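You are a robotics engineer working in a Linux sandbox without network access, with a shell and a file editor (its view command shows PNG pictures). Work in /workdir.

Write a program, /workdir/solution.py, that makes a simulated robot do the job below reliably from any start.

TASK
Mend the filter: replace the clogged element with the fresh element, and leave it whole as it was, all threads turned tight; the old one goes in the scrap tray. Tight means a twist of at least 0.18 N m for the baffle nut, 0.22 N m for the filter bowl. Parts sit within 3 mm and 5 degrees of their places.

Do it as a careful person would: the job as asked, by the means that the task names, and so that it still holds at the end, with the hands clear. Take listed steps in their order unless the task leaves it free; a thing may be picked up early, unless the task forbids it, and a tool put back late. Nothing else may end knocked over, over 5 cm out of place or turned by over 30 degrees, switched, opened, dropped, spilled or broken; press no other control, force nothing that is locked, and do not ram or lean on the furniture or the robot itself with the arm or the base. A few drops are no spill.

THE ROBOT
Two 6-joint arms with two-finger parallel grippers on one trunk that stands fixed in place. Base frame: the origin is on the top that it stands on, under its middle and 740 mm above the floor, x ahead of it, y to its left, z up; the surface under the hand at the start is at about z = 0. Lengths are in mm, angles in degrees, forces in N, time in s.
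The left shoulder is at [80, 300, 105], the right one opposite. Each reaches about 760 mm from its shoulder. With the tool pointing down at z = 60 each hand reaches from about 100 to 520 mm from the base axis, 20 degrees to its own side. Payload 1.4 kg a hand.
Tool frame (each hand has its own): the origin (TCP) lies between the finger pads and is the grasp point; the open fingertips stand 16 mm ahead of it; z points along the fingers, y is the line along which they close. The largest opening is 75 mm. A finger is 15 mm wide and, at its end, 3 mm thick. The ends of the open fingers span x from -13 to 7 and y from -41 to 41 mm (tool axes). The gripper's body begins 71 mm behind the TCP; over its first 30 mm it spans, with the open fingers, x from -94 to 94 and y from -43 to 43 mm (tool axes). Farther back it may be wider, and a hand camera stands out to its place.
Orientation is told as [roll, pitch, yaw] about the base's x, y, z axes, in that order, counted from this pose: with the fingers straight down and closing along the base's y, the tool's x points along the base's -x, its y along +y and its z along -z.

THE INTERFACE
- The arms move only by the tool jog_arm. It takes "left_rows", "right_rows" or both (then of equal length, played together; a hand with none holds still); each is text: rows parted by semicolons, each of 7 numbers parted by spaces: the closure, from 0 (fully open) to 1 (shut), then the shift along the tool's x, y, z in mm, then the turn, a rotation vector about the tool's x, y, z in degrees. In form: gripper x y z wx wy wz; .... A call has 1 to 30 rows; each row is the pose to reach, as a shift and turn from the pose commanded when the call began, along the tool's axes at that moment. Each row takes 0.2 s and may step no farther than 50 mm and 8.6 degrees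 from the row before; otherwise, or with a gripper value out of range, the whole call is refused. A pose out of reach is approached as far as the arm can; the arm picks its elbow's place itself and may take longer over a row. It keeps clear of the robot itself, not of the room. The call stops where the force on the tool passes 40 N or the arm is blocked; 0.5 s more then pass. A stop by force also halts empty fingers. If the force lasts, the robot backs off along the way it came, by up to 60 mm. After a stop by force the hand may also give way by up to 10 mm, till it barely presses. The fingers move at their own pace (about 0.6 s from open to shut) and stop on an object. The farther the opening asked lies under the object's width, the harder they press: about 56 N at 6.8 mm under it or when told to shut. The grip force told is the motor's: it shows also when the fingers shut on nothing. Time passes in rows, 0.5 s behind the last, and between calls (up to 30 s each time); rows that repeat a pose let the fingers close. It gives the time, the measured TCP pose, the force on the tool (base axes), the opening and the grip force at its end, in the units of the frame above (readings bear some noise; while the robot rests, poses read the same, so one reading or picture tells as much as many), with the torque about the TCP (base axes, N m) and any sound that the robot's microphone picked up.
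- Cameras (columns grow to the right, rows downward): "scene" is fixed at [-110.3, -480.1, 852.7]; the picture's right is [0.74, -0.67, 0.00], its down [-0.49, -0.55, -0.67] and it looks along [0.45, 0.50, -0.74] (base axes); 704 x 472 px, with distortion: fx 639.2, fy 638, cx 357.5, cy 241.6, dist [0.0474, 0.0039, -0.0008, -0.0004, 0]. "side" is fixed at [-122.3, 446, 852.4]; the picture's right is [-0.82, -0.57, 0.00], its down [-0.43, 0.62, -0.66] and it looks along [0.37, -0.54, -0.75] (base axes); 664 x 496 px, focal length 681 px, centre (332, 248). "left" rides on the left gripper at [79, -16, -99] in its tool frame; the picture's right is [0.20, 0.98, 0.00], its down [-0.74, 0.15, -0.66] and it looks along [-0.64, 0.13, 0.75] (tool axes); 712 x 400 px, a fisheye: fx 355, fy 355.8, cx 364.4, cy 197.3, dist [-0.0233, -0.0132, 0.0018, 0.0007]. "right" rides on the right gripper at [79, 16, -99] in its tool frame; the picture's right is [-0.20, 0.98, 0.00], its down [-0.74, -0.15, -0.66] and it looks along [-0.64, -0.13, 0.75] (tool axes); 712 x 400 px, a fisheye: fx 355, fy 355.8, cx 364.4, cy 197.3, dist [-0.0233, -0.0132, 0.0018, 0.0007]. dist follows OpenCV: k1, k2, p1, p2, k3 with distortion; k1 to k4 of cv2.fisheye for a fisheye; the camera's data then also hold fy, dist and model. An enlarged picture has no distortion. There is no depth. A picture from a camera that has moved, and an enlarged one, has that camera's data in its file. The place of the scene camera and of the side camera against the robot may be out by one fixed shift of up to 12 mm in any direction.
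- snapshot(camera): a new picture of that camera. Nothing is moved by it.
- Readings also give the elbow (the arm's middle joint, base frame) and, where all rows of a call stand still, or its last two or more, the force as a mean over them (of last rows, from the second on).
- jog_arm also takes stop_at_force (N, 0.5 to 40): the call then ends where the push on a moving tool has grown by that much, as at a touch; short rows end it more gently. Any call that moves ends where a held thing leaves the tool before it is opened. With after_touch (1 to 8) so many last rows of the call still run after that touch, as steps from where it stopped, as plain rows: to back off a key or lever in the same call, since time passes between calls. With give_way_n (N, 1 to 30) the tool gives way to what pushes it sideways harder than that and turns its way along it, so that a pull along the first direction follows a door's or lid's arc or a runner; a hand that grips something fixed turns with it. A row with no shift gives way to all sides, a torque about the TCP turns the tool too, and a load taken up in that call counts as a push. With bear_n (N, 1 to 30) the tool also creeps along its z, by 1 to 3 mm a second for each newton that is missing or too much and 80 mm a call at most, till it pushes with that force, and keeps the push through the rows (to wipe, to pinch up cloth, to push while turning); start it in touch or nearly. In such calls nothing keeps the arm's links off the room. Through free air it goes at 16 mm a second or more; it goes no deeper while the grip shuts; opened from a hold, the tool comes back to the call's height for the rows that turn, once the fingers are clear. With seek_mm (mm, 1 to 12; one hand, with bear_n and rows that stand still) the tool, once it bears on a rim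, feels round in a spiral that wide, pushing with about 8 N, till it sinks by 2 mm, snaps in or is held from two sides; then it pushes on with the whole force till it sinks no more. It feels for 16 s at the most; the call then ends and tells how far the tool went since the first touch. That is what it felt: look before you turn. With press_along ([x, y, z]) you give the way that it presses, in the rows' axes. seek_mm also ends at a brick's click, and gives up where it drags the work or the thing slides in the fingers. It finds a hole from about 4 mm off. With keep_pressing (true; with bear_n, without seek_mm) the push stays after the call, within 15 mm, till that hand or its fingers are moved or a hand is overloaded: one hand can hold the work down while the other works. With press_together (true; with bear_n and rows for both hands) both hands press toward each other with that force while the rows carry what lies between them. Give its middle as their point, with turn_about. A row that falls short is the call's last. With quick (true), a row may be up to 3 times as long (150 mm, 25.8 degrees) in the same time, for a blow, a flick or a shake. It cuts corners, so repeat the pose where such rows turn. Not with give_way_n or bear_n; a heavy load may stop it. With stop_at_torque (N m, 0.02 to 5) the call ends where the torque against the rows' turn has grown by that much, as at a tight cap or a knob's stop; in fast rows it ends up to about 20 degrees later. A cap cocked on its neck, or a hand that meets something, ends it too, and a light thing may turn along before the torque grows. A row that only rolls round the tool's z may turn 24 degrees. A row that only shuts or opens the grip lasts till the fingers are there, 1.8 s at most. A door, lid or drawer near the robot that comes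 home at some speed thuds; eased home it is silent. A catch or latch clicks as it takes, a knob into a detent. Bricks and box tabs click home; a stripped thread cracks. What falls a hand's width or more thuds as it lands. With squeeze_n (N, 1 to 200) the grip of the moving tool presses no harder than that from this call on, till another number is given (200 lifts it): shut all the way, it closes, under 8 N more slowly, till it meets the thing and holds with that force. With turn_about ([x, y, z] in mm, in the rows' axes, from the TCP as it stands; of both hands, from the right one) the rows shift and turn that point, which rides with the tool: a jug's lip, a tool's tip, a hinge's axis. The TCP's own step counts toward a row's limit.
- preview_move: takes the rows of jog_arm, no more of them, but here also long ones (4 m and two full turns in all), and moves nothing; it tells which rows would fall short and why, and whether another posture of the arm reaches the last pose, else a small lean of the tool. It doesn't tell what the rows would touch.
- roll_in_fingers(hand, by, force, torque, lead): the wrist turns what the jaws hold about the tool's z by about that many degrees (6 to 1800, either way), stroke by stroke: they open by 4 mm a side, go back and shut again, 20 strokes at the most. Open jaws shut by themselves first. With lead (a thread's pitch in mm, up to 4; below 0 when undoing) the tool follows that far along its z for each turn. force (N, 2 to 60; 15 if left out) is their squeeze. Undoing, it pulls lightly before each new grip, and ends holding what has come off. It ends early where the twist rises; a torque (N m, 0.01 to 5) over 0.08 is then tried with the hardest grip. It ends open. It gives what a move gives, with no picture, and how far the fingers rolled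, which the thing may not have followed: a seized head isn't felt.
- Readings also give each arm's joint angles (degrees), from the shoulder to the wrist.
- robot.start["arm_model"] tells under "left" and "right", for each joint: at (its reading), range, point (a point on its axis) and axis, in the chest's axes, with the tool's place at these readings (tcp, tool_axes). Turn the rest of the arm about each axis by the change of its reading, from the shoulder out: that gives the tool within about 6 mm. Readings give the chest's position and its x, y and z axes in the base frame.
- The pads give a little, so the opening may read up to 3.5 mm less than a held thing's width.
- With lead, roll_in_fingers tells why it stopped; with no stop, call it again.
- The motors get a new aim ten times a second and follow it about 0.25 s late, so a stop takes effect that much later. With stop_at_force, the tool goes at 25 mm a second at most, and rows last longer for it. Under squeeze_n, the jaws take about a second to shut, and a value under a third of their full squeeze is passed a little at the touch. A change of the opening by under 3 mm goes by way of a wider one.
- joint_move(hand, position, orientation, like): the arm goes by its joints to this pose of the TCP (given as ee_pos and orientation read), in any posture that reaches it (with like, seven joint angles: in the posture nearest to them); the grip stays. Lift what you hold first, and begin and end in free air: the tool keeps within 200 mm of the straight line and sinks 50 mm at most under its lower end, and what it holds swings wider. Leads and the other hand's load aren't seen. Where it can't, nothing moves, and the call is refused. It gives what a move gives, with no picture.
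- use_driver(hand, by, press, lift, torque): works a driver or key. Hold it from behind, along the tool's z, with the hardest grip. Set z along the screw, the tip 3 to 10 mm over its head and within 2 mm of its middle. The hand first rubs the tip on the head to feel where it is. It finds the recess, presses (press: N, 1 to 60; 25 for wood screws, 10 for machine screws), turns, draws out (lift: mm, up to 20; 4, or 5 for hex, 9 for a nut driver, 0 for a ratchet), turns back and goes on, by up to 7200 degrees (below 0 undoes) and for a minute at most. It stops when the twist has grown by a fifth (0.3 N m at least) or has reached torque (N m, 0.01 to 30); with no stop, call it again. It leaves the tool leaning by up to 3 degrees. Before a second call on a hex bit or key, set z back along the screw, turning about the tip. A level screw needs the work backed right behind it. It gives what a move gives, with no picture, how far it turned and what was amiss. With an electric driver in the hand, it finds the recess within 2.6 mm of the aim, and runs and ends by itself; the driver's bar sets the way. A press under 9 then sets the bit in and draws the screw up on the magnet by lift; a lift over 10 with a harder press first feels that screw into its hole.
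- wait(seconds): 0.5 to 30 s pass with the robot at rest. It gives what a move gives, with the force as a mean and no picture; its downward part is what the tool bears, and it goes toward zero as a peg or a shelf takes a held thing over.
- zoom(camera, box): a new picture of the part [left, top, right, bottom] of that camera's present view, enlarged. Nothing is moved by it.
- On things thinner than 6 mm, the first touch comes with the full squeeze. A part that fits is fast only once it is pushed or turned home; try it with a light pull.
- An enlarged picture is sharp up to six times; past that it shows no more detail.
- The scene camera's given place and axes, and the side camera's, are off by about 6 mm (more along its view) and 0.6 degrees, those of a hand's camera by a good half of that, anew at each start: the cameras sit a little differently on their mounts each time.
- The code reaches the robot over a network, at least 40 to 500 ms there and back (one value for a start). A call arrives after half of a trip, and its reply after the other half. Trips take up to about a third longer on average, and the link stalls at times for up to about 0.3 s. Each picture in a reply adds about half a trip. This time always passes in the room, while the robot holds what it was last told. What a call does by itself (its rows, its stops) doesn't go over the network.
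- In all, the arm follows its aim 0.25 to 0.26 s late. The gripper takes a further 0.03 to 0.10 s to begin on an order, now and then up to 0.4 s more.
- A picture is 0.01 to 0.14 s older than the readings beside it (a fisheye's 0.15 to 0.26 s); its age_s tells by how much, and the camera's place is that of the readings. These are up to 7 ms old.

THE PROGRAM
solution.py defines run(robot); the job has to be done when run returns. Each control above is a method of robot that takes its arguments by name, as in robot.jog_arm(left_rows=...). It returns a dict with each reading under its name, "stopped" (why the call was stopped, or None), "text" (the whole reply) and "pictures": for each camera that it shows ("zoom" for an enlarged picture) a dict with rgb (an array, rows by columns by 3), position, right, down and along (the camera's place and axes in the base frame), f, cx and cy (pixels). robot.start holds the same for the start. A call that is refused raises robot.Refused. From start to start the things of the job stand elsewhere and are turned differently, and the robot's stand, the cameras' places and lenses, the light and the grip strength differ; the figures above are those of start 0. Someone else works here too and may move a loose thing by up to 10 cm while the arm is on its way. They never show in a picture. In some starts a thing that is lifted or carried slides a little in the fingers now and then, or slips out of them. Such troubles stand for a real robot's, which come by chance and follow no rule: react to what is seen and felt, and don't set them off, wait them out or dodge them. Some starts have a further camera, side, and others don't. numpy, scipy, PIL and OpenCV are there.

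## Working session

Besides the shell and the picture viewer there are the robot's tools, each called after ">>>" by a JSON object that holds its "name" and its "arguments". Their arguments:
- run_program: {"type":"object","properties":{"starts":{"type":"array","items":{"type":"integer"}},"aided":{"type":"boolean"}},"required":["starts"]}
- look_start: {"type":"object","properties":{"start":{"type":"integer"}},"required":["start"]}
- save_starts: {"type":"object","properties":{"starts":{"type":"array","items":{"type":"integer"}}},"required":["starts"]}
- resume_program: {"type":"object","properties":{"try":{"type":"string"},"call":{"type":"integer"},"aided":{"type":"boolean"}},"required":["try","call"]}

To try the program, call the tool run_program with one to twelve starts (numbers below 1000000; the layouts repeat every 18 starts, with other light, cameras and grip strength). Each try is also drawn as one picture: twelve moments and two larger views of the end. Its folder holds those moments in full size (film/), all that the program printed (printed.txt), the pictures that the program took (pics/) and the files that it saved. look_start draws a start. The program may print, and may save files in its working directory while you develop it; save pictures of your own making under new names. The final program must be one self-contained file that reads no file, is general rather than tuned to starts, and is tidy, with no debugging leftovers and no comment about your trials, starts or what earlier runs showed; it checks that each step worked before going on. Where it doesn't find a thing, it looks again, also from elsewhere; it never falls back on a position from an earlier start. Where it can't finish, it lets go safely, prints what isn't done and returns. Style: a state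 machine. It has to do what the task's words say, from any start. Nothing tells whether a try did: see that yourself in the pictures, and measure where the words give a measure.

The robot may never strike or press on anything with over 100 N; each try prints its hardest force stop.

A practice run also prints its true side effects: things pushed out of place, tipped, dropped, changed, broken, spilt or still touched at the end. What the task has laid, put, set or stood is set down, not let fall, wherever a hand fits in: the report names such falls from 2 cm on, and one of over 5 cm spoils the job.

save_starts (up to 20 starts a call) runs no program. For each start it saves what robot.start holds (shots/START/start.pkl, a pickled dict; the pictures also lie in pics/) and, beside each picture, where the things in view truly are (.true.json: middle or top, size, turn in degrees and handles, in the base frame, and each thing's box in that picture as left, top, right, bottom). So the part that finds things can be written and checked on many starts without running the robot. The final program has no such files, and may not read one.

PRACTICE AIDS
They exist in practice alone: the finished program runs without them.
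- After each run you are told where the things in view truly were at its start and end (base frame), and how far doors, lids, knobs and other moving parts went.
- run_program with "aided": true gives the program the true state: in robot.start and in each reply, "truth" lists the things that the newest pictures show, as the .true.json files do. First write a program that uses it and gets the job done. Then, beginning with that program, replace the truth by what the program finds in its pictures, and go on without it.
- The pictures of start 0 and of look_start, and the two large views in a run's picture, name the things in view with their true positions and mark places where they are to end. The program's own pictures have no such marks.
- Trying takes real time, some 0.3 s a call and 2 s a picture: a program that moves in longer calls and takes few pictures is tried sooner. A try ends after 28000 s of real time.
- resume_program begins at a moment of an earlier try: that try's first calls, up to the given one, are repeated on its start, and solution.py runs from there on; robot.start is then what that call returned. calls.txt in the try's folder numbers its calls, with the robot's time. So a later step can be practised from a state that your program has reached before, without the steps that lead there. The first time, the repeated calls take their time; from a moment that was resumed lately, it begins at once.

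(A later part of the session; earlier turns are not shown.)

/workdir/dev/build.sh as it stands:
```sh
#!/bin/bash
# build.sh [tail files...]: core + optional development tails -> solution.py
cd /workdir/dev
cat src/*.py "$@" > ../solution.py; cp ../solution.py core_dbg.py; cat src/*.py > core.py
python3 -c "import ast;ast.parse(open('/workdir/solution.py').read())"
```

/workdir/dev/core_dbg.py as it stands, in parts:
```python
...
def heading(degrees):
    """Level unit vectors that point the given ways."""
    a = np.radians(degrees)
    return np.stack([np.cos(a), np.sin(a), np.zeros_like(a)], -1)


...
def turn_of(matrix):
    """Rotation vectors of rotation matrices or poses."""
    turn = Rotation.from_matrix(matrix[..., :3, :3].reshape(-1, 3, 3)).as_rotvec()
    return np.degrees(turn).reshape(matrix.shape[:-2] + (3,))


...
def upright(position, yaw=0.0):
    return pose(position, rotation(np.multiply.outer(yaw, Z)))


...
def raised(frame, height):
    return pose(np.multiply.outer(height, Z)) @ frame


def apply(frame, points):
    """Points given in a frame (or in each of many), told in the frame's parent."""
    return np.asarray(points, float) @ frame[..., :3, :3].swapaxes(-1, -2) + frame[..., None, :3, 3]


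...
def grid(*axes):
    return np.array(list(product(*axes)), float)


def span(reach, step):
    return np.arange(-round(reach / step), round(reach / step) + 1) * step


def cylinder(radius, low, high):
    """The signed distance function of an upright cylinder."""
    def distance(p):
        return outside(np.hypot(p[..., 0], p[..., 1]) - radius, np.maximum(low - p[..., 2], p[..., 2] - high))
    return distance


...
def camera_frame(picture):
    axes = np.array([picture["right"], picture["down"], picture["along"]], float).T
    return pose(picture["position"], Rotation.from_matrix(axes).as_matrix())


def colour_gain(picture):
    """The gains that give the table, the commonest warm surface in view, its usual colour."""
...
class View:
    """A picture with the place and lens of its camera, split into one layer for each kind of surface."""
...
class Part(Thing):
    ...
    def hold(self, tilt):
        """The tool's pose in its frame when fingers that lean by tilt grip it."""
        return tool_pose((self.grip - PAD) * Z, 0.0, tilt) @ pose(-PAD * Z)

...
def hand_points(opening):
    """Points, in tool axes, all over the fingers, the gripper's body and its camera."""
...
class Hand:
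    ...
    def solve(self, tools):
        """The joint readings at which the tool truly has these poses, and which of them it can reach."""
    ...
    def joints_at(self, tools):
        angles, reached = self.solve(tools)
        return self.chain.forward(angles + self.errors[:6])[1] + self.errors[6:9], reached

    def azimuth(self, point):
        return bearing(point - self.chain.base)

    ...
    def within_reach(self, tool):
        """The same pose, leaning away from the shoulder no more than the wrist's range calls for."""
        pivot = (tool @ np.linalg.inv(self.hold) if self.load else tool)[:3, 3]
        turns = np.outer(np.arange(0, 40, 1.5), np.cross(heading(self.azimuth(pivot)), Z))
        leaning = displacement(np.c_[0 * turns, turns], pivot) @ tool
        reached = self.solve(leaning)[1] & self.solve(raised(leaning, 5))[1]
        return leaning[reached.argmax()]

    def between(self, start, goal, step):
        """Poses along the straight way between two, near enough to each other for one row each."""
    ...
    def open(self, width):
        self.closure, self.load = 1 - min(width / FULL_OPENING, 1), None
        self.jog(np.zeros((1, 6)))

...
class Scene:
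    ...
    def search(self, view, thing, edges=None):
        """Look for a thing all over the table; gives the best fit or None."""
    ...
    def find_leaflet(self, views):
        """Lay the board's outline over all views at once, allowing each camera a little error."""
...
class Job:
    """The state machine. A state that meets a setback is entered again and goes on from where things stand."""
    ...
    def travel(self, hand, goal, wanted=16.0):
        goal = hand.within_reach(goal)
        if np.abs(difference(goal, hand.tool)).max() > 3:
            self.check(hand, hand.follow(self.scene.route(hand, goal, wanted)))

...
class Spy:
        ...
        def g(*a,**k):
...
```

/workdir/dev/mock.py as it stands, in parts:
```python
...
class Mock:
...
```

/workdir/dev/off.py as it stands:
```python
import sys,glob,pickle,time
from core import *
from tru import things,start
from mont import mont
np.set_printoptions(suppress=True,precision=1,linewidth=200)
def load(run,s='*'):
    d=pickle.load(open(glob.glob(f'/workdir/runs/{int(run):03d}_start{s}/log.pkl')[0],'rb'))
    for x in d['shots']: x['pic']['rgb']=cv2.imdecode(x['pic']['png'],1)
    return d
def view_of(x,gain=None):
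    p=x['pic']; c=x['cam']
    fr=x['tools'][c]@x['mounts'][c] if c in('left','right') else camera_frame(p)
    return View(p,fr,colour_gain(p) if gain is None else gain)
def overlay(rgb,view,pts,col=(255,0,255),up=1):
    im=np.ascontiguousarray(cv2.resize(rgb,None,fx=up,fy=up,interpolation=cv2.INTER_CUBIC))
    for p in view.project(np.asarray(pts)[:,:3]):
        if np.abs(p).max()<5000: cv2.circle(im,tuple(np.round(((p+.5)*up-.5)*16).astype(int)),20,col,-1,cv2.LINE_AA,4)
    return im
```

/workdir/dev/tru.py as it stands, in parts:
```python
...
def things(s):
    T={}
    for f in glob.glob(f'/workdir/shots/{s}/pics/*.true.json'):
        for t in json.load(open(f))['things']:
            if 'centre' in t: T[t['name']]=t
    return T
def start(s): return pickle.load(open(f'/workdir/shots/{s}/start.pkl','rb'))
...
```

```bash
cd /workdir; ls runs | tail -20; ls runs/025_start17; grep -n "" runs/025_start17/log.txt | tail -60 | cut -c1-260
```

```text
015_start1
016_start1
017_start1
018_start1
019_start1
020_start1
021_start1
023_start11
023_start12
023_start16
023_start2
023_start4
023_start8
024_start0
025_start1
025_start11
025_start17
025_start2
025_start3
025_start7
calls.txt
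film
film.png
log.pkl
log.txt
pics
printed.txt
solution.py
92:167 369s grip clogged  L[-1.   2.8 82.9] y-60 l14 w29.4 F[0 0 0] Mz0.04 hold [-2.9 -0.  32.9] 14 0
93:168 371s lift clogged  L[  0.    1.6 144.2] y-60 l15 w29.4 F[-2  1 -1] Mz0.01
94:169 371s gauge clogged True L[  0.    1.6 144.2] y-60 l15 w29.4 F[-2  1 -1] Mz0.01 hold [-4.8 -0.2 34. ] 14 -0 q0.80 n79 me [  2.8  -2.5 130.3] t0 true [  1.  -2. 132.] t1
95:171 376s look_at tray True L[ -4.6 220.5  98.1] y-34 l14 w29.4 F[0 0 0] Mz0.03 q0.61 n43 me [  8.1 222.6  -0.5] t0 true [ 10. 220.  13.] t0
96:173 379s gauge clogged True L[  5.4 225.1  74.3] y-34 l15 w29.4 F[ 0 -1  0] Mz0.02 hold [-8.1 -0.6 36.4] 13 -0 q0.75 n74 me [ 13.  220.9  58.2] t2 true [ 15. 221.  61.] t1
97:176 385s lower clogged -3.2 L[  1.7 225.4  37.2] y-34 l13 w29.4 F[0 1 6] Mz0.00
98:178 388s lift   L[  1.5 226.1  72.2] y-34 l13 w55.3 F[ 0 -1  0] Mz0.01
99:178 388s let_go clogged  L[  1.5 226.1  72.2] y-34 l13 w55.3 F[ 0 -1  0] Mz0.01
100:179 388s look_at clogged True L[  1.5 226.1  72.2] y-34 l13 w55.3 F[ 0 -1  0] Mz0.01 q0.83 n82 me [  6.1 223.2  24.1] t0 true [ 10. 222.  24.] t0
101:== FIT_FRESH 179 cpu 50
102:179 388s choose_grip fresh  left 42
103:183 399s look_at fresh True L[-131.9 -199.3   68.4] y-133 l42 w55.3 F[0 1 0] Mz0.04 q0.87 n87 me [-137.4 -203.    21.4] t0 true [-143. -194.   20.] t0
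104:188 406s grip fresh  L[-134.9 -199.3   56.7] y-133 l42 w28.6 F[ 1 -1 -1] Mz0.00 hold [-4.4 -0.4 55.4] 38 0
105:189 407s lift fresh  L[-135.  -199.3   70.7] y-133 l42 w28.6 F[-1  3 -1] Mz0.00
106:190 407s gauge fresh True L[-135.  -199.3   70.7] y-133 l42 w28.6 F[-1  3 -1] Mz0.00 hold [-4.6 -0.5 55.2] 39 1 q0.86 n54 me [-137.8 -202.9   35.6] t0 true [-143. -195.   34.] t0
107:192 408s correct fresh False L[-134.5 -198.7   70.1] y-133 l42 w28.6 F[-1  6 -2] Mz0.00 d [ 0.  0.  0. -0.  0.  0.]
108:193 408s gauge fresh True L[-134.5 -198.7   70.1] y-133 l42 w28.6 F[-1  6 -2] Mz0.00 hold [-4.4 -0.6 55.2] 38 1 q0.86 n54 me [-137.3 -202.3   34.9] t1 true [-144. -194.   34.] t0
109:     ! 194 stopped in row 8 (left hand): the held thing left the tool; the commanded pose is now the measured one
110:196 416s lower fresh ! L[ -3.8   4.4 116.7] y-59 l42 w0.2 F[-1  1  4] Mz0.01
111:SETBACK 196 the fresh element has slipped out of the fingers
112:198 419s lift   L[ -5.1   3.7 152.3] y-59 l42 w75.2 F[ 0  0 -1] Mz0.00
113:198 419s let_go   L[ -5.1   3.7 152.3] y-59 l42 w75.2 F[ 0  0 -1] Mz0.00
114:== FIT_FRESH 198 cpu 53
115:202 432s spot fresh False q0.24 n24 me None true [-122.    5.   15.] t90
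116:204 436s spot fresh False q0.31 n31 me None true [-122.    5.   15.] t90
117:206 439s spot fresh False q0.21 n21 me None true [-122.    5.   15.] t90
118:209 449s spot fresh False q0.33 n33 me None true [-122.    5.   15.] t90
119:211 452s spot fresh False q0.23 n23 me None true [-122.    5.   15.] t90
120:213 455s spot fresh False q0.14 n11 me None true [-122.    5.   15.] t90
121:213 455s find fresh !
122:SETBACK 213 the fresh element is not to be seen
123:== FIT_FRESH 213 cpu 60
124:216 465s spot fresh False q0.20 n20 me None true [-122.    5.   15.] t90
125:218 468s spot fresh False q0.24 n24 me None true [-122.    5.   15.] t90
126:220 472s spot fresh False q0.22 n14 me None true [-122.    5.   15.] t90
127:223 481s spot fresh False q0.34 n34 me None true [-122.    5.   15.] t90
128:225 484s spot fresh False q0.55 n11 me None true [-122.    5.   15.] t90
129:227 488s spot fresh False q0.13 n13 me None true [-122.    5.   15.] t90
130:227 488s find fresh !
131:SETBACK 227 the fresh element is not to be seen
132:== FIT_FRESH 227 cpu 68
133:230 498s spot fresh False q0.24 n24 me None true [-122.    5.   15.] t90
134:232 501s spot fresh False q0.20 n20 me None true [-122.    5.   15.] t90
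135:234 505s spot fresh False q0.18 n10 me None true [-122.    5.   15.] t90
136:237 514s spot fresh False q0.31 n31 me None true [-122.    5.   15.] t90
137:239 517s spot fresh False q0.33 n33 me None true [-122.    5.   15.] t90
138:241 521s spot fresh False q0.10 n10 me None true [-122.    5.   15.] t90
139:241 521s find fresh !
140:SETBACK 241 the fresh element is not to be seen
141:== FIT_FRESH 241 cpu 75
142:244 530s spot fresh False q0.29 n29 me None true [-122.    5.   15.] t90
143:246 534s spot fresh False q0.22 n22 me None true [-122.    5.   15.] t90
144:248 537s spot fresh False q0.17 n11 me None true [-122.    5.   15.] t90
145:251 547s spot fresh False q0.58 n11 me None true [-122.    5.   15.] t90
146:253 551s spot fresh False q0.55 n11 me None true [-122.    5.   15.] t90
147:255 554s spot fresh False q0.18 n13 me None true [-122.    5.   15.] t90
148:255 554s find fresh !
149:SETBACK 255 the fresh element is not to be seen
150:END 256 558.4 Tue Dec 22 02:05:24 2026 Tue Dec 22 02:20:40 2026
151:PROF {('jog_arm', False, 'SURVE'): array([19. , 88.8, 91.9]), ('zoom', False, 'SURVE'): array([12. , 43.9,  0. ]), ('snapshot', False, 'SURVE'): array([ 6. , 22.6,  0. ]), ('jog_arm', False, 'REMOV'): array([ 72. , 161.2, 147.8]), ('zoom', False, 'REMOV'):
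```

```bash
cd /workdir/dev; cat t20.py; cat tru.py; python3 - <<'E'
from tru import *
for n in range(18):
    T=things(n); print(n,{k.split()[0][:5]:[int(v) for v in t['centre'][:2]] for k,t in T.items() if k in('filter bowl','fresh element','scrap tray','leaflet')}, T['leaflet'].get('yaw'))
E
sed -n 185,196p ../runs/025_start17/calls.txt | cut -c1-300
```

```text
from mock import *
for n in (11,17,2):
    m=Mock(n); J=Job(m); S=J.scene; T=things(n); g=lambda k,yaw=0:upright([*T[k]['centre'][:2],0],yaw)
    S.leaflet.frame=g('leaflet',T['leaflet']['yaw']+90); S.filter.frame=g('filter bowl'); S.tray.frame=g('scrap tray'); S.fresh.frame=g('fresh element'); p=S.fresh; foot=p.frame[:3,3]
    print('layout',n,span(105,15))
    for h in J.hands:
        for t in (-20,-10,0,14,28,35,42):
            yaws=h.azimuth(foot)+span(105,15); tools=upright(foot+np.array([0,45.])[:,None,None]*Z,yaws)@p.hold(t)
            c=S.clearance(h,tools.reshape(-1,4,4),p.opening,[p]).reshape(2,-1).min(0)
            if c.max()>-5: print('  ',h.side,t,c.round().astype(int),h.solve(tools[0,c.argmax()][None])[0].round())
import json,glob,pickle,numpy as np
def things(s):
    T={}
    for f in glob.glob(f'/workdir/shots/{s}/pics/*.true.json'):
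        for t in json.load(open(f))['things']:
            if 'centre' in t: T[t['name']]=t
    return T
def start(s): return pickle.load(open(f'/workdir/shots/{s}/start.pkl','rb'))
if __name__=='__main__':
  for s in list(range(18))+[18,19,20,30]:
    T=things(s); d=start(s); g=lambda n:[int(v) for v in T[n]['centre'][:2]] if n in T else None
    print(s,'F',g('filter bowl'),'E',g('fresh element'),'T',g('scrap tray'),'L',g('leaflet'),T['leaflet']['yaw'],'hands',np.round(d['left_ee_pos']).astype(int),np.round(d['right_ee_pos']).astype(int),'side' in d['pictures'])
0 {'fresh': [205, 34], 'filte': [280, -60], 'leafl': [521, -170], 'scrap': [290, 160]} -87.0
1 {'fresh': [399, -196], 'filte': [280, -110], 'scrap': [290, 110], 'leafl': [621, -136]} -86.0
2 {'fresh': [59, -68], 'filte': [180, -10], 'scrap': [190, 210], 'leafl': [391, 44]} -85.0
3 {'fresh': [197, -160], 'filte': [280, -10], 'scrap': [290, 210], 'leafl': [478, 9]} -91.0
4 {'fresh': [274, -221], 'filte': [230, -110], 'leafl': [510, -205], 'scrap': [240, 110]} -104.0
5 {'fresh': [169, -119], 'filte': [280, -10], 'scrap': [290, 210], 'leafl': [627, -60]} -85.0
6 {'fresh': [366, -116], 'filte': [280, -10], 'scrap': [290, 210], 'leafl': [583, -7]} -82.0
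7 {'fresh': [398, -97], 'filte': [280, -110], 'leafl': [554, -220], 'scrap': [290, 110]} -91.0
8 {'fresh': [224, -116], 'filte': [280, -10], 'scrap': [290, 210], 'leafl': [529, 96]} -72.0
9 {'fresh': [265, -134], 'filte': [280, -10], 'scrap': [290, 210], 'leafl': [500, -35]} -89.0
10 {'fresh': [174, -126], 'filte': [230, -10], 'scrap': [240, 210], 'leafl': [470, 7]} -86.0
11 {'fresh': [146, -235], 'filte': [180, -60], 'leafl': [455, -118], 'scrap': [190, 160]} -85.0
12 {'fresh': [168, -110], 'filte': [230, 40], 'scrap': [240, 260], 'leafl': [492, -83]} -84.0
13 {'fresh': [163, -80], 'filte': [280, -110], 'scrap': [290, 110], 'leafl': [626, -180]} -84.0
14 {'fresh': [355, 11], 'filte': [280, -60], 'scrap': [290, 160], 'leafl': [536, -121]} -90.0
15 {'fresh': [224, -187], 'filte': [230, -60], 'leafl': [490, -196], 'scrap': [240, 160]} -95.0
16 {'fresh': [397, -87], 'filte': [280, -110], 'scrap': [290, 110], 'leafl': [591, -10]} -107.0
17 {'fresh': [137, -254], 'filte': [280, -60], 'scrap': [290, 160], 'leafl': [606, -99]} -96.0
185 401.5 s jog_arm
186 402.3 s jog_arm
187 403.1 s jog_arm
188 405.6 s jog_arm
189 406.6 s jog_arm
190 406.7 s zoom
191 408.1 s jog_arm
192 408.2 s snapshot
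193 408.4 s zoom
194 410.7 s jog_arm
195 413.1 s jog_arm
196 415.9 s jog_arm
```

```bash
cd /workdir/dev; cat > x2.py <<'E'


np.set_printoptions(suppress=True, precision=1, linewidth=220)
def say(*a):
    with open('log.txt','a') as f: print(*a,file=f)
def run(robot):
    J=Job(robot); S=J.scene
    S.find_leaflet([View(p,camera_frame(p),colour_gain(p)) for p in robot.start['pictures'].values()])
    for h in J.hands: J.travel(h,h.rest,50)
    def pv(h,tools):
        st=np.linalg.inv(h.reading)@tools; rows=np.c_[st[:,:3,3],turn_of(st)]
        text="; ".join(" ".join(f"{v:.3f}" for v in (0.3,*r)) for r in rows)
        try: return robot.preview_move(**{h.side+'_rows':text})
        except robot.Refused as e: return dict(text='REFUSED %s'%e)
    p=S.fresh; first=True
    for foot in ([137,-254,0],):
      for h in J.hands:
        for tilt in (-14,0,14,42):
            for aside in span(90,45):
                yaw=h.azimuth(np.array(foot))+aside; g=upright(foot,yaw)@p.hold(tilt)
                q,ok=h.solve(g[None])
                if not ok[0]: continue
                up=h.within_reach(raised(g,100))
                r=pv(h,np.concatenate([h.between(h.tool,up,200)[2::3],[up,raised(g,45),g]]))
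                if first: say(r.keys()); first=False
                say(h.side,tilt,aside,q[0],r['text'][:700])
E
./build.sh x2.py
```

```text
(no output)
```

>>> {"name": "run_program", "arguments": {"starts": [17], "aided": true}}

```text
start 17: the program ran to its end; ended at 15 s after 20 calls; force stops 0; side effects: none; picture: runs/026_start17/film.png
truly, at the start (base frame, mm): fresh element middle [137.0, -254.0, 20.0], turned -75.0 degrees; baffle nut middle [280.0, -60.0, 99.0], turned -90.0 degrees; filter bowl middle [280.0, -60.0, 99.0], turned -90.0 degrees; clogged element middle [280.0, -60.0, 70.0], turned -90.0 degrees; scrap tray top [290.0, 160.0, 4.0], turned -90.0 degrees; scrap tray middle [290.0, 160.0, 13.0], turned -90.0 degrees; leaflet middle [606.0, -99.0, 133.0], turned -96.0 degrees
truly, at the end (base frame, mm): fresh element middle [137.0, -254.0, 20.0], turned -75.0 degrees; baffle nut middle [280.0, -60.0, 99.0], turned -90.0 degrees; filter bowl middle [280.0, -60.0, 99.0], turned -90.0 degrees; clogged element middle [280.0, -60.0, 70.0], turned -90.0 degrees; scrap tray top [290.0, 160.0, 4.0], turned -90.0 degrees; scrap tray middle [290.0, 160.0, 13.0], turned -90.0 degrees
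```

```bash
cd /workdir; cat runs/026_start17/log.txt | cut -c1-700
```

```text
dict_keys(['stopped', 'text', 'right hand would fall short', 'truth', 'pictures'])
right -14 -90 [-12.7 -27.4 150.6  66.5  79.9  45.6] right hand would fall short: row 1, 2, 3, 4 (row 1: joint 4 at its end (1 is at the shoulder); short by 74.0 mm and 8.0 degrees; no clear posture reaches the last pose from here)
right -14 -45 [  8.9 -15.6 143.9  64.6  84.6  22.5] right hand would fall short: row 2, 3, 4 (row 2: the arm would meet the robot's body; short by 15.0 mm and 3.0 degrees; another posture of the arm reaches the last pose)
right -14 0 [ 30.8 -11.9 141.3  64.6  90.    0. ] right hand would fall short: row 5, 6 (row 5: the arm would meet the robot's body; short by 34.0 mm and 11.0 degrees; no clear posture reaches the last pose from here; it does with the tool turned by [-25.0, -15.0, 7.0] degrees about the base axes)
right -14 45 [ 52.7 -15.6 143.9  64.6  95.4 -22.5] right hand would fall short: row 5, 6, 7, 8 (row 5: the arm would meet the robot's body; short by 40.0 mm and 24.0 degrees; no clear posture reaches the last pose from here)
right -14 90 [ 74.4 -27.4 150.6  66.5 100.1 -45.6] right hand would fall short: row 5, 6, 7, 8, 9, 10 (row 5: joint 4 at its end (1 is at the shoulder); short by 23.0 mm and 19.0 degrees; no clear posture reaches the last pose from here)
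right 0 -90 [  4.7 -40.  151.7  68.3  90.   63.9] right hand would fall short: row 1, 2, 3 (row 1: the arm would meet the robot's body; short by 60.0 mm and 5.0 degrees; no clear posture reaches the last pose from here)
right 0 -45 [ 16.4 -32.3 148.9  63.5  90.   30.6] right hand would fall short: row 2, 3, 4 (row 2: the arm would meet the robot's body; short by 19.0 mm and 3.0 degrees; no clear posture reaches the last pose from here; it does with the tool turned by [-8.0, 13.0, 0.0] degrees about the base axes)
right 0 0 [ 30.8 -29.7 147.7  62.   90.    0. ] right hand would fall short: row 5, 6 (row 5: the arm would meet the robot's body; short by 45.0 mm and 3.0 degrees; no clear posture reaches the last pose from here; it does with the tool turned by [-29.0, 7.0, 0.0] degrees about the base axes)
right 0 45 [ 45.3 -32.3 148.9  63.5  90.  -30.5] right hand would fall short: row 4, 5, 6, 7, 8 (row 4: the arm would meet the robot's body; short by 7.0 mm and 4.0 degrees; no clear posture reaches the last pose from here)
right 0 90 [ 56.9 -40.  151.7  68.3  90.  -63.9] right hand would fall short: row 5, 6, 7, 8, 9, 10 (row 5: the arm would meet the robot's body; short by 10.0 mm and 8.0 degrees; no clear posture reaches the last pose from here)
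right 14 -90 [ 30.8 -43.5 151.5  72.  104.   90. ] right hand would fall short: row 2, 3, 4 (row 2: the arm would meet the robot's body; short by 62.0 mm and 11.0 degrees; no clear posture reaches the last pose from here)
right 14 -45 [ 30.8 -47.7 152.8  64.8  99.9  44.2] right hand would fall short: row 2, 3, 4 (row 2: the arm would meet the robot's body; short by 8.0 mm and 1.0 degrees; no clear posture reaches the last pose from here; it does with the tool turned by [7.0, 29.0, 0.0] degrees about the base axes)
right 14 0 [ 30.8 -49.4 153.5  61.9  90.    0. ] right hand would fall short: row 4, 5, 6 (row 4: the arm would meet the robot's body; short by 33.0 mm and 13.0 degrees; no clear posture reaches the last pose from here)
right 14 45 [ 30.9 -47.7 152.8  64.8  80.2 -44.1] right hand would fall short: row 4, 5, 6, 7, 8 (row 4: the arm would meet the robot's body; short by 4.0 mm and 2.0 degrees; no clear posture reaches the last pose from here)
right 14 90 [ 30.9 -43.5 151.5  72.   76.  -90. ] right hand would fall short: row 5, 6, 7, 8, 9, 10 (row 5: the arm would meet the robot's body; short by 6.0 mm and 5.0 degrees; no clear posture reaches the last pose from here)
left 42 -45 [ 75.2  48.2  63.3  39.4  58.2 -43.4] left hand would fall short: row 10 (row 10: the arm would meet the robot's body; short by 42.0 mm and 0.0 degrees; no clear posture reaches the last pose from here)
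left 42 0 [82.1 38.3 82.7 17.  90.   0. ] left hand would fall short: row 6, 7, 8, 9 (row 6: the arm would meet the other arm; short by 23.0 mm and 4.0 degrees; no clear posture reaches the last pose from here)
left 42 45 [ 89.   48.2  63.3  39.5 121.8  43.5] left hand would fall short: row 4, 5, 6, 7 (row 4: the arm would meet the other arm; short by 57.0 mm and 8.0 degrees; no clear posture reaches the last pose from here)
```

```bash
cd /workdir/dev; cat > x2.py <<'E'


import re,pickle
np.set_printoptions(suppress=True, precision=1, linewidth=220)
def say(*a):
    with open('log.txt','a') as f: print(*a,file=f)
def run(robot):
    J=Job(robot); S=J.scene
    S.find_leaflet([View(p,camera_frame(p),colour_gain(p)) for p in robot.start['pictures'].values()])
    for h in J.hands: J.travel(h,h.rest,50)
    def pv(h,tools):
        st=np.linalg.inv(h.reading)@tools; rows=np.c_[st[:,:3,3],turn_of(st)]
        text="; ".join(" ".join(f"{v:.3f}" for v in (0.27,*r)) for r in rows)
        try: return robot.preview_move(**{h.side+'_rows':text})
        except robot.Refused as e: return dict(text='REFUSED %s'%e)
    p=S.fresh; h=J.hands[0]; out=[]
    for z in (0,50):
        for tilt in (-45,-35,-25,-14,0,14,28):
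            line=[]
            for aside in span(105,15):
                az=-20.; rs=np.arange(200,45,-6.); g=upright(h.chain.base+rs[:,None]*heading(az)+z*Z,az+aside+0*rs)@p.hold(tilt)
                q,ok=h.solve(g)
                if not ok.any(): line.append('  - '); continue
                k=ok.argmax(); g=g[k:]; rs=rs[k:]
                way=h.between(h.tool,g[0],200); way=way[np.linspace(0,len(way)-1,5).astype(int)[1:4]]
                r=pv(h,np.concatenate([way,g])); t=r['text']
                m=re.search(r'row ([\d, ]+) \(row (\d+): ([^;]*);',t)
                if not m: line.append('  ok'); continue
                bad=[int(v)-4 for v in m.group(1).split(',')]; good=[i for i in range(len(g)) if i not in bad]
                last=max(good) if good else None
                out.append(dict(z=z,tilt=tilt,aside=aside,g=g,rs=rs,bad=bad,text=t))
                line.append('%3d%s'%(rs[last],'?' if int(m.group(2))-4<last else 'b' if 'body' in t else 'j' if 'joint' in t else 's') if good else '  x ')
            say(z,'%4d'%tilt,' '.join(line))
    say(r['right hand would fall short']); say(pv(h,h.tool[None]))
    pickle.dump(out,open('log.pkl','wb'))
E
./build.sh x2.py
```

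```text
(no output)
```

>>> {"name": "run_program", "arguments": {"starts": [17], "aided": true}}

```text
start 17: the program ran to its end; ended at 28 s after 209 calls; force stops 0; side effects: none; picture: runs/027_start17/film.png
truly, at the start (base frame, mm): fresh element middle [137.0, -254.0, 20.0], turned -75.0 degrees; baffle nut middle [280.0, -60.0, 99.0], turned -90.0 degrees; filter bowl middle [280.0, -60.0, 99.0], turned -90.0 degrees; clogged element middle [280.0, -60.0, 70.0], turned -90.0 degrees; scrap tray top [290.0, 160.0, 4.0], turned -90.0 degrees; scrap tray middle [290.0, 160.0, 13.0], turned -90.0 degrees; leaflet middle [606.0, -99.0, 133.0], turned -96.0 degrees
truly, at the end (base frame, mm): fresh element middle [137.0, -254.0, 20.0], turned -75.0 degrees; baffle nut middle [280.0, -60.0, 99.0], turned -90.0 degrees; filter bowl middle [280.0, -60.0, 99.0], turned -90.0 degrees; clogged element middle [280.0, -60.0, 70.0], turned -90.0 degrees; scrap tray top [290.0, 160.0, 4.0], turned -90.0 degrees; scrap tray middle [290.0, 160.0, 13.0], turned -90.0 degrees
```

```bash
cd /workdir; cat runs/027_start17/log.txt | cut -c1-400
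```

```text
0  -45 152b 128b 110b  98b  86b  74b  68b  68b  74b  74b  80b  86b  92b  98b 116b
0  -35 152b 128b 110b  98b  86b  80b  74b  86b  86b  92b  98b  98b  92b 116b 122b
0  -25 152b 128b 104b  98b  92b  80b  92b 104b 110b 110b 110b  98b 104b 122b 128b
0  -14 140b 128b 116b  98b  92b  86b 104b 128b 134b 128b 116b 104b 116b 128b 134b
0    0 134b 128b 128b 116b  98b  92b 128b 158b 158b 152b 116b 122b 128b 128b 134b
0   14 134b 134b 134b 134b 122b 116b 158b 194b 188b 170b 128b 134b 134b 134b 134b
0   28   -  128b 134b 140b 134b 122b 182b   x    x  176b 134b 140b 134b 128b   - 
50  -45 146b 110b  98b  92b  86b  74b  56b   x    x   74b  86b  92b  98b 116b 128b
50  -35 128b 116b 104b  98b  86b  74b  62b  74b  80b  80b  86b  92b 104b 116b 128b
50  -25 128b 116b 110b  98b  86b  74b  62b  86b  92b  86b  92b  98b 104b 116b 128b
50  -14 122b 116b 116b 104b  92b  80b  68b  98b 104b  98b  92b 104b 110b 116b 122b
50    0 122b 122b 116b 110b  98b  86b  74b 122b 122b 116b 104b 110b 116b 116b 122b
50   14 122b 122b 122b 122b 110b  92b  98b 164b 164b 146b 110b 122b 122b 122b 122b
50   28   -  116b 128b 128b 116b 104b 158b   x  200b 164b 122b 134b 128b 116b   - 
row 19, 20, 21, 22, 23, 24, 25, 26, 27, 28, 29 (row 19: the arm would meet the robot's body; short by 9.0 mm and 0.0 degrees; no clear posture reaches the last pose from here)
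{'stopped': None, 'text': 'every row is in reach', 'every row is in reach': '', 'truth': [{'name': 'fresh element', 'centre': [137.0, -254.0, 20.0], 'size': [30.0, 30.0, 40.0], 'yaw': -75.0, 'tilt': 0, 'foot_top_z': [0.0, 40.0]}, {'name': 'baffle nut', 'centre': [280.0, -60.0, 99.0], 'size': [34.0, 34.0, 18.0], 'yaw': -90.0, 'tilt': 0, 'foot_top_z': [90.0, 108.0]}, {'name': 'filter bowl', 'centre'
```

```bash
cd /workdir/dev; ./build.sh; cat > t21.py <<'E'
from mock import *
import pickle
from scipy.optimize import least_squares
D=pickle.load(open('../runs/027_start17/log.pkl','rb'))
J=Job(Mock(17)); h=J.hands[0]
B=[];tag=[]
for d in D:
    good=[i for i in range(len(d['g'])) if i not in d['bad']]
    if good and max(good)+1<len(d['g']) and 'body' in d['text']:
        i=max(good); T=(d['g'][i]+d['g'][i+1])/2; T[:3,3]-=h.chain.base; B.append(T); tag.append((d['z'],d['tilt'],d['aside']))
B=np.array(B); tag=np.array(tag)
def model(x,B):
    R,H,r2,cx,cy,cz,cr,bx0,bx1,by,bz,ch=x
    cyl=lambda p:cylinder(R,-50,H)(p)
    box=grid(np.linspace(bx0,bx1,9),np.linspace(-by,by,5),[bz,bz-30,bz-60])
    cam=np.array([[cx,cy+s*ch,cz] for s in(-1,0,1)])
    a=cyl(apply(B,box)).min(1); b=cyl(apply(B,cam)).min(1)-cr; f=cyl(apply(B,hand_points(55)[:40])).min(1)-r2
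    return np.array([a,b,f])
x0=np.array([60,120,0,79,16,-99,25,-94,6,43,-71,10.])
r=least_squares(lambda x:np.r_[model(x,B).min(0),0.05*(x-x0)],x0,loss='soft_l1',f_scale=3)
print(r.x.round(1)); m=model(r.x,B); print(np.std(m.min(0)))
for z in(0,50):
  for t in(-45,-35,-25,-14,0,14,28):
    k=(tag[:,0]==z)&(tag[:,1]==t); print(z,'%4d'%t,' '.join('%3d%s'%(v,'bcf'[a]) for v,a in zip(m.min(0)[k],m.argmin(0)[k])))
E
python3 t21.py
```

```text
[ 56.4 132.6   5.4  84.   17.4 -88.2  16.8 -98.8   4.   69.5 -52.7   0. ]
7.0974347292085875
0  -45  18b  12b  13f   3f  -4f  -9f  -7f   0f  -1f  -9f -10f  -8f  -4f  -7b -14b
0  -35  18b   8b  12f   3f  -4f  -3f  -1f   7c   4c   5c   7f   3f  -5f  -1b -10b
0  -25  18b   3b   0b   3f   1f  -3f   0c   1c   2c   1c   3c   0c   0b  -1b  -5b
0  -14   6b   0b   0b   1f   2f -10c -11c  -2c  -1c  -4c  -5c  -1c   0b   0b   0b
0    0   0b   0b   2b   3b   4f -10c -11c   0c  -3c   0c -10c   8b   2b   0b   0b
0   14   0b   5b   1b   2b   3b   1c   0c  14c   6c   3c   0c   2b   1b   5b   0b
0   28   0b   0b  -4b  -5b  -4b   9c   1c  -5b  -4b   0b   0b
50  -45  12b   0b   1f  -2f  -4f  -9f -17f  -9f  -4f  -2f   1f   3b  -4b
50  -35  -5b  -1b   6f   3f  -4f  -9f -12f   5f   3f  -3f  -4f  -2f   6f  -1b  -5b
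50  -25  -5b  -2b   4b   3f  -4f  -8f -12f  17f  15f   2f   1f   3f   0b  -2b  -5b
50  -14  -7b  -1b   1b   7f   2f  -2f  -6f  29f  27f  14f   2f   7f   1b  -1b  -7b
50    0   2b   2b   2b   2b   4f   3f   0f  20c  20c  20c   9f   2b   2b   2b   2b
50   14   3b   0b   0b   0b   0b   1f  -2c  -2c  -2c  -2c   0c   0b   0b   0b   3b
50   28  -1b  -5b  -7b  -7b   0b  -8c   4c  -7c  -3b  -1b  -5b  -1b
```

View /workdir/runs/027_start17/film.png

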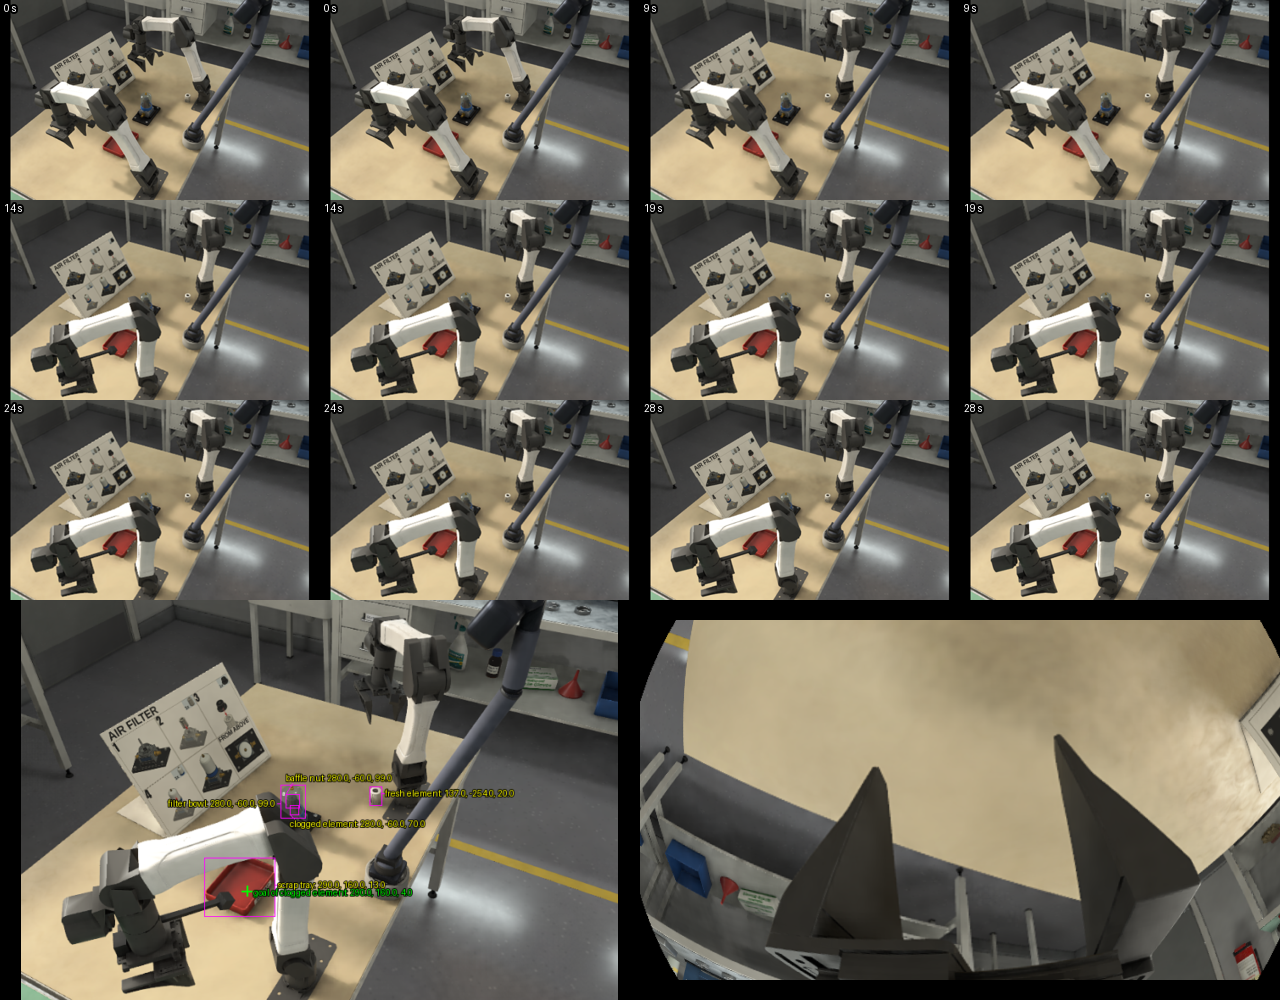

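```bash
cd /workdir/dev; cat > t22.py <<'E'
from mock import *
import pickle
from scipy.optimize import least_squares
D=pickle.load(open('../runs/027_start17/log.pkl','rb'))
J=Job(Mock(17)); h=J.hands[0]
B=[];tag=[]
for d in D:
    good=[i for i in range(len(d['g'])) if i not in d['bad']]
    if good and max(good)+1<len(d['g']) and 'body' in d['text']:
        i=max(good); T=(d['g'][i]+d['g'][i+1])/2; B.append(T); tag.append((d['z'],d['tilt'],d['aside']))
B=np.array(B); tag=np.array(tag); JO=h.joints_at(B)[0]-h.chain.base; B[:,:3,3]-=h.chain.base
print(h.chain.points, JO[0])
def seg(p,a,b):
    d=b-a; t=np.clip(((p-a)*d).sum(-1)/(d*d).sum(-1),0,1); return np.linalg.norm(p-a-t[...,None]*d,axis=-1)
def model(x):
    H,du=x[:2]; out=[]
    def gap(P,r):
        P=apply(B,P); a=seg(P,np.array([0,0,0.]),np.array([0,0,H])); u=seg(P,JO[:,None,1],JO[:,None,2])+du
        return np.minimum(a,u).min(1)-r
    for k in range(3):
        px,py,pz,r=x[2+4*k:6+4*k]; out.append(gap([[px,py,pz],[px,-py,pz]],r))
    px,py,pz,r=x[14:18]; out.append(gap([[px,py,pz]],r))
    return np.array(out)
x0=np.array([105,25, -5,30,-10,60, -20,20,-80,90, -70,20,-80,90, 79,16,-99,85.])
rng=np.random.default_rng(0); best=None
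for i in range(25):
    r=least_squares(lambda x:np.r_[model(x).min(0),0.03*(x-x0)],x0+rng.normal(size=len(x0))*15*(i>0),loss='soft_l1',f_scale=3,max_nfev=60)
    if best is None or r.cost<best.cost: best=r
r=best; print(r.x[:2].round(),r.x[2:].reshape(-1,4).round()); m=model(r.x); print(np.std(m.min(0)))
for z in(0,50):
  for t in(-45,-35,-25,-14,0,14,28):
    k=(tag[:,0]==z)&(tag[:,1]==t); print(z,'%4d'%t,' '.join('%3d%s'%(v,'fabc'[a]) for v,a in zip(m.min(0)[k],m.argmin(0)[k])))
E
python3 t22.py
```

```text
[[  59.9 -300.    64.1]
 [  79.9 -299.8  105. ]
 [ 198.3 -299.1  341. ]
 [ 449.9 -297.5  358.4]
 [ 487.  -297.3  283.1]
 [ 446.4 -297.3  249.1]] [[   0.     0.    64.1]
 [   5.5  -19.2  105. ]
 [  15.6  -55.   366.4]
 [  61.5 -216.5  178.2]
 [  59.8 -210.7   94.5]
 [  65.  -158.1   90.6]]
[38. 17.] [[  -5.   30.  -10.   60.]
 [ -11.   34.  -11.   83.]
 [  -8.   46.  -64.   83.]
 [  83.   18. -139.   83.]]
4.4165737812483155
0  -45  21b  11a   2a   1a   1a   0a   2c  -1c  -1c  -5c  -6c  -8a -13a -17a  -7b
0  -35  20b  10a   1a   0a   0a   4a  -2c   0c  -4c  -3c  -1c  -1c -14a   0a  -4b
0  -25  17b   5b  -5a  -1a   3a   1c   0c   1c   0c  -1c   1c  -2c  -5a   0b  -4b
0  -14   5b   0b   0b  -3a   0a   1c  -1c   3c   2c   0c   0c   2a   0b   0b   0b
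0    0   1b  -4b   0b  -2b  -5b   1b  -1c   2c  -1c   3c   0c   3b   0b  -4b   1b
0   14   7b   0b  -1b   2b   0b   5b   0c   2c  -4c   1c   5b   2b  -1b   0b   7b
0   28   0b  -3b   0b  -1b  -2b  -5c  -8c  -1b   0b  -3b   0b
50  -45  11b  -1b  -3a   0a   4a   3a  -2a   0c   2c   0a  -3a   3b  -3b
50  -35  -2b   0b   0a   2a   1a   0a   0a   2c   1c  -1c   0c  -2a   0a   0b  -2b
50  -25   0b  -1b   2a   0a  -1a  -2a  -3a   2c   1c  -2c   2c   0a  -3a  -1b   0b
50  -14  -2b  -2b   4a   1a   0a  -1a  -2c   0c   0c  -1c   0a   1a   0a  -2b  -2b
50    0   1a   2b   1a   2a   0a   0a  -4c   0c  -4c   1c   5a   2a   1a  -3a   1a
50   14   0a   0a   0b   3b   1b   0b   0c   3c   1c   9c   1b   3b   0b   0a   0a
50   28  -3a   0b  -1b  -6b  -5b   5c   0c   7c  -2b   3b   0b  -3a
```

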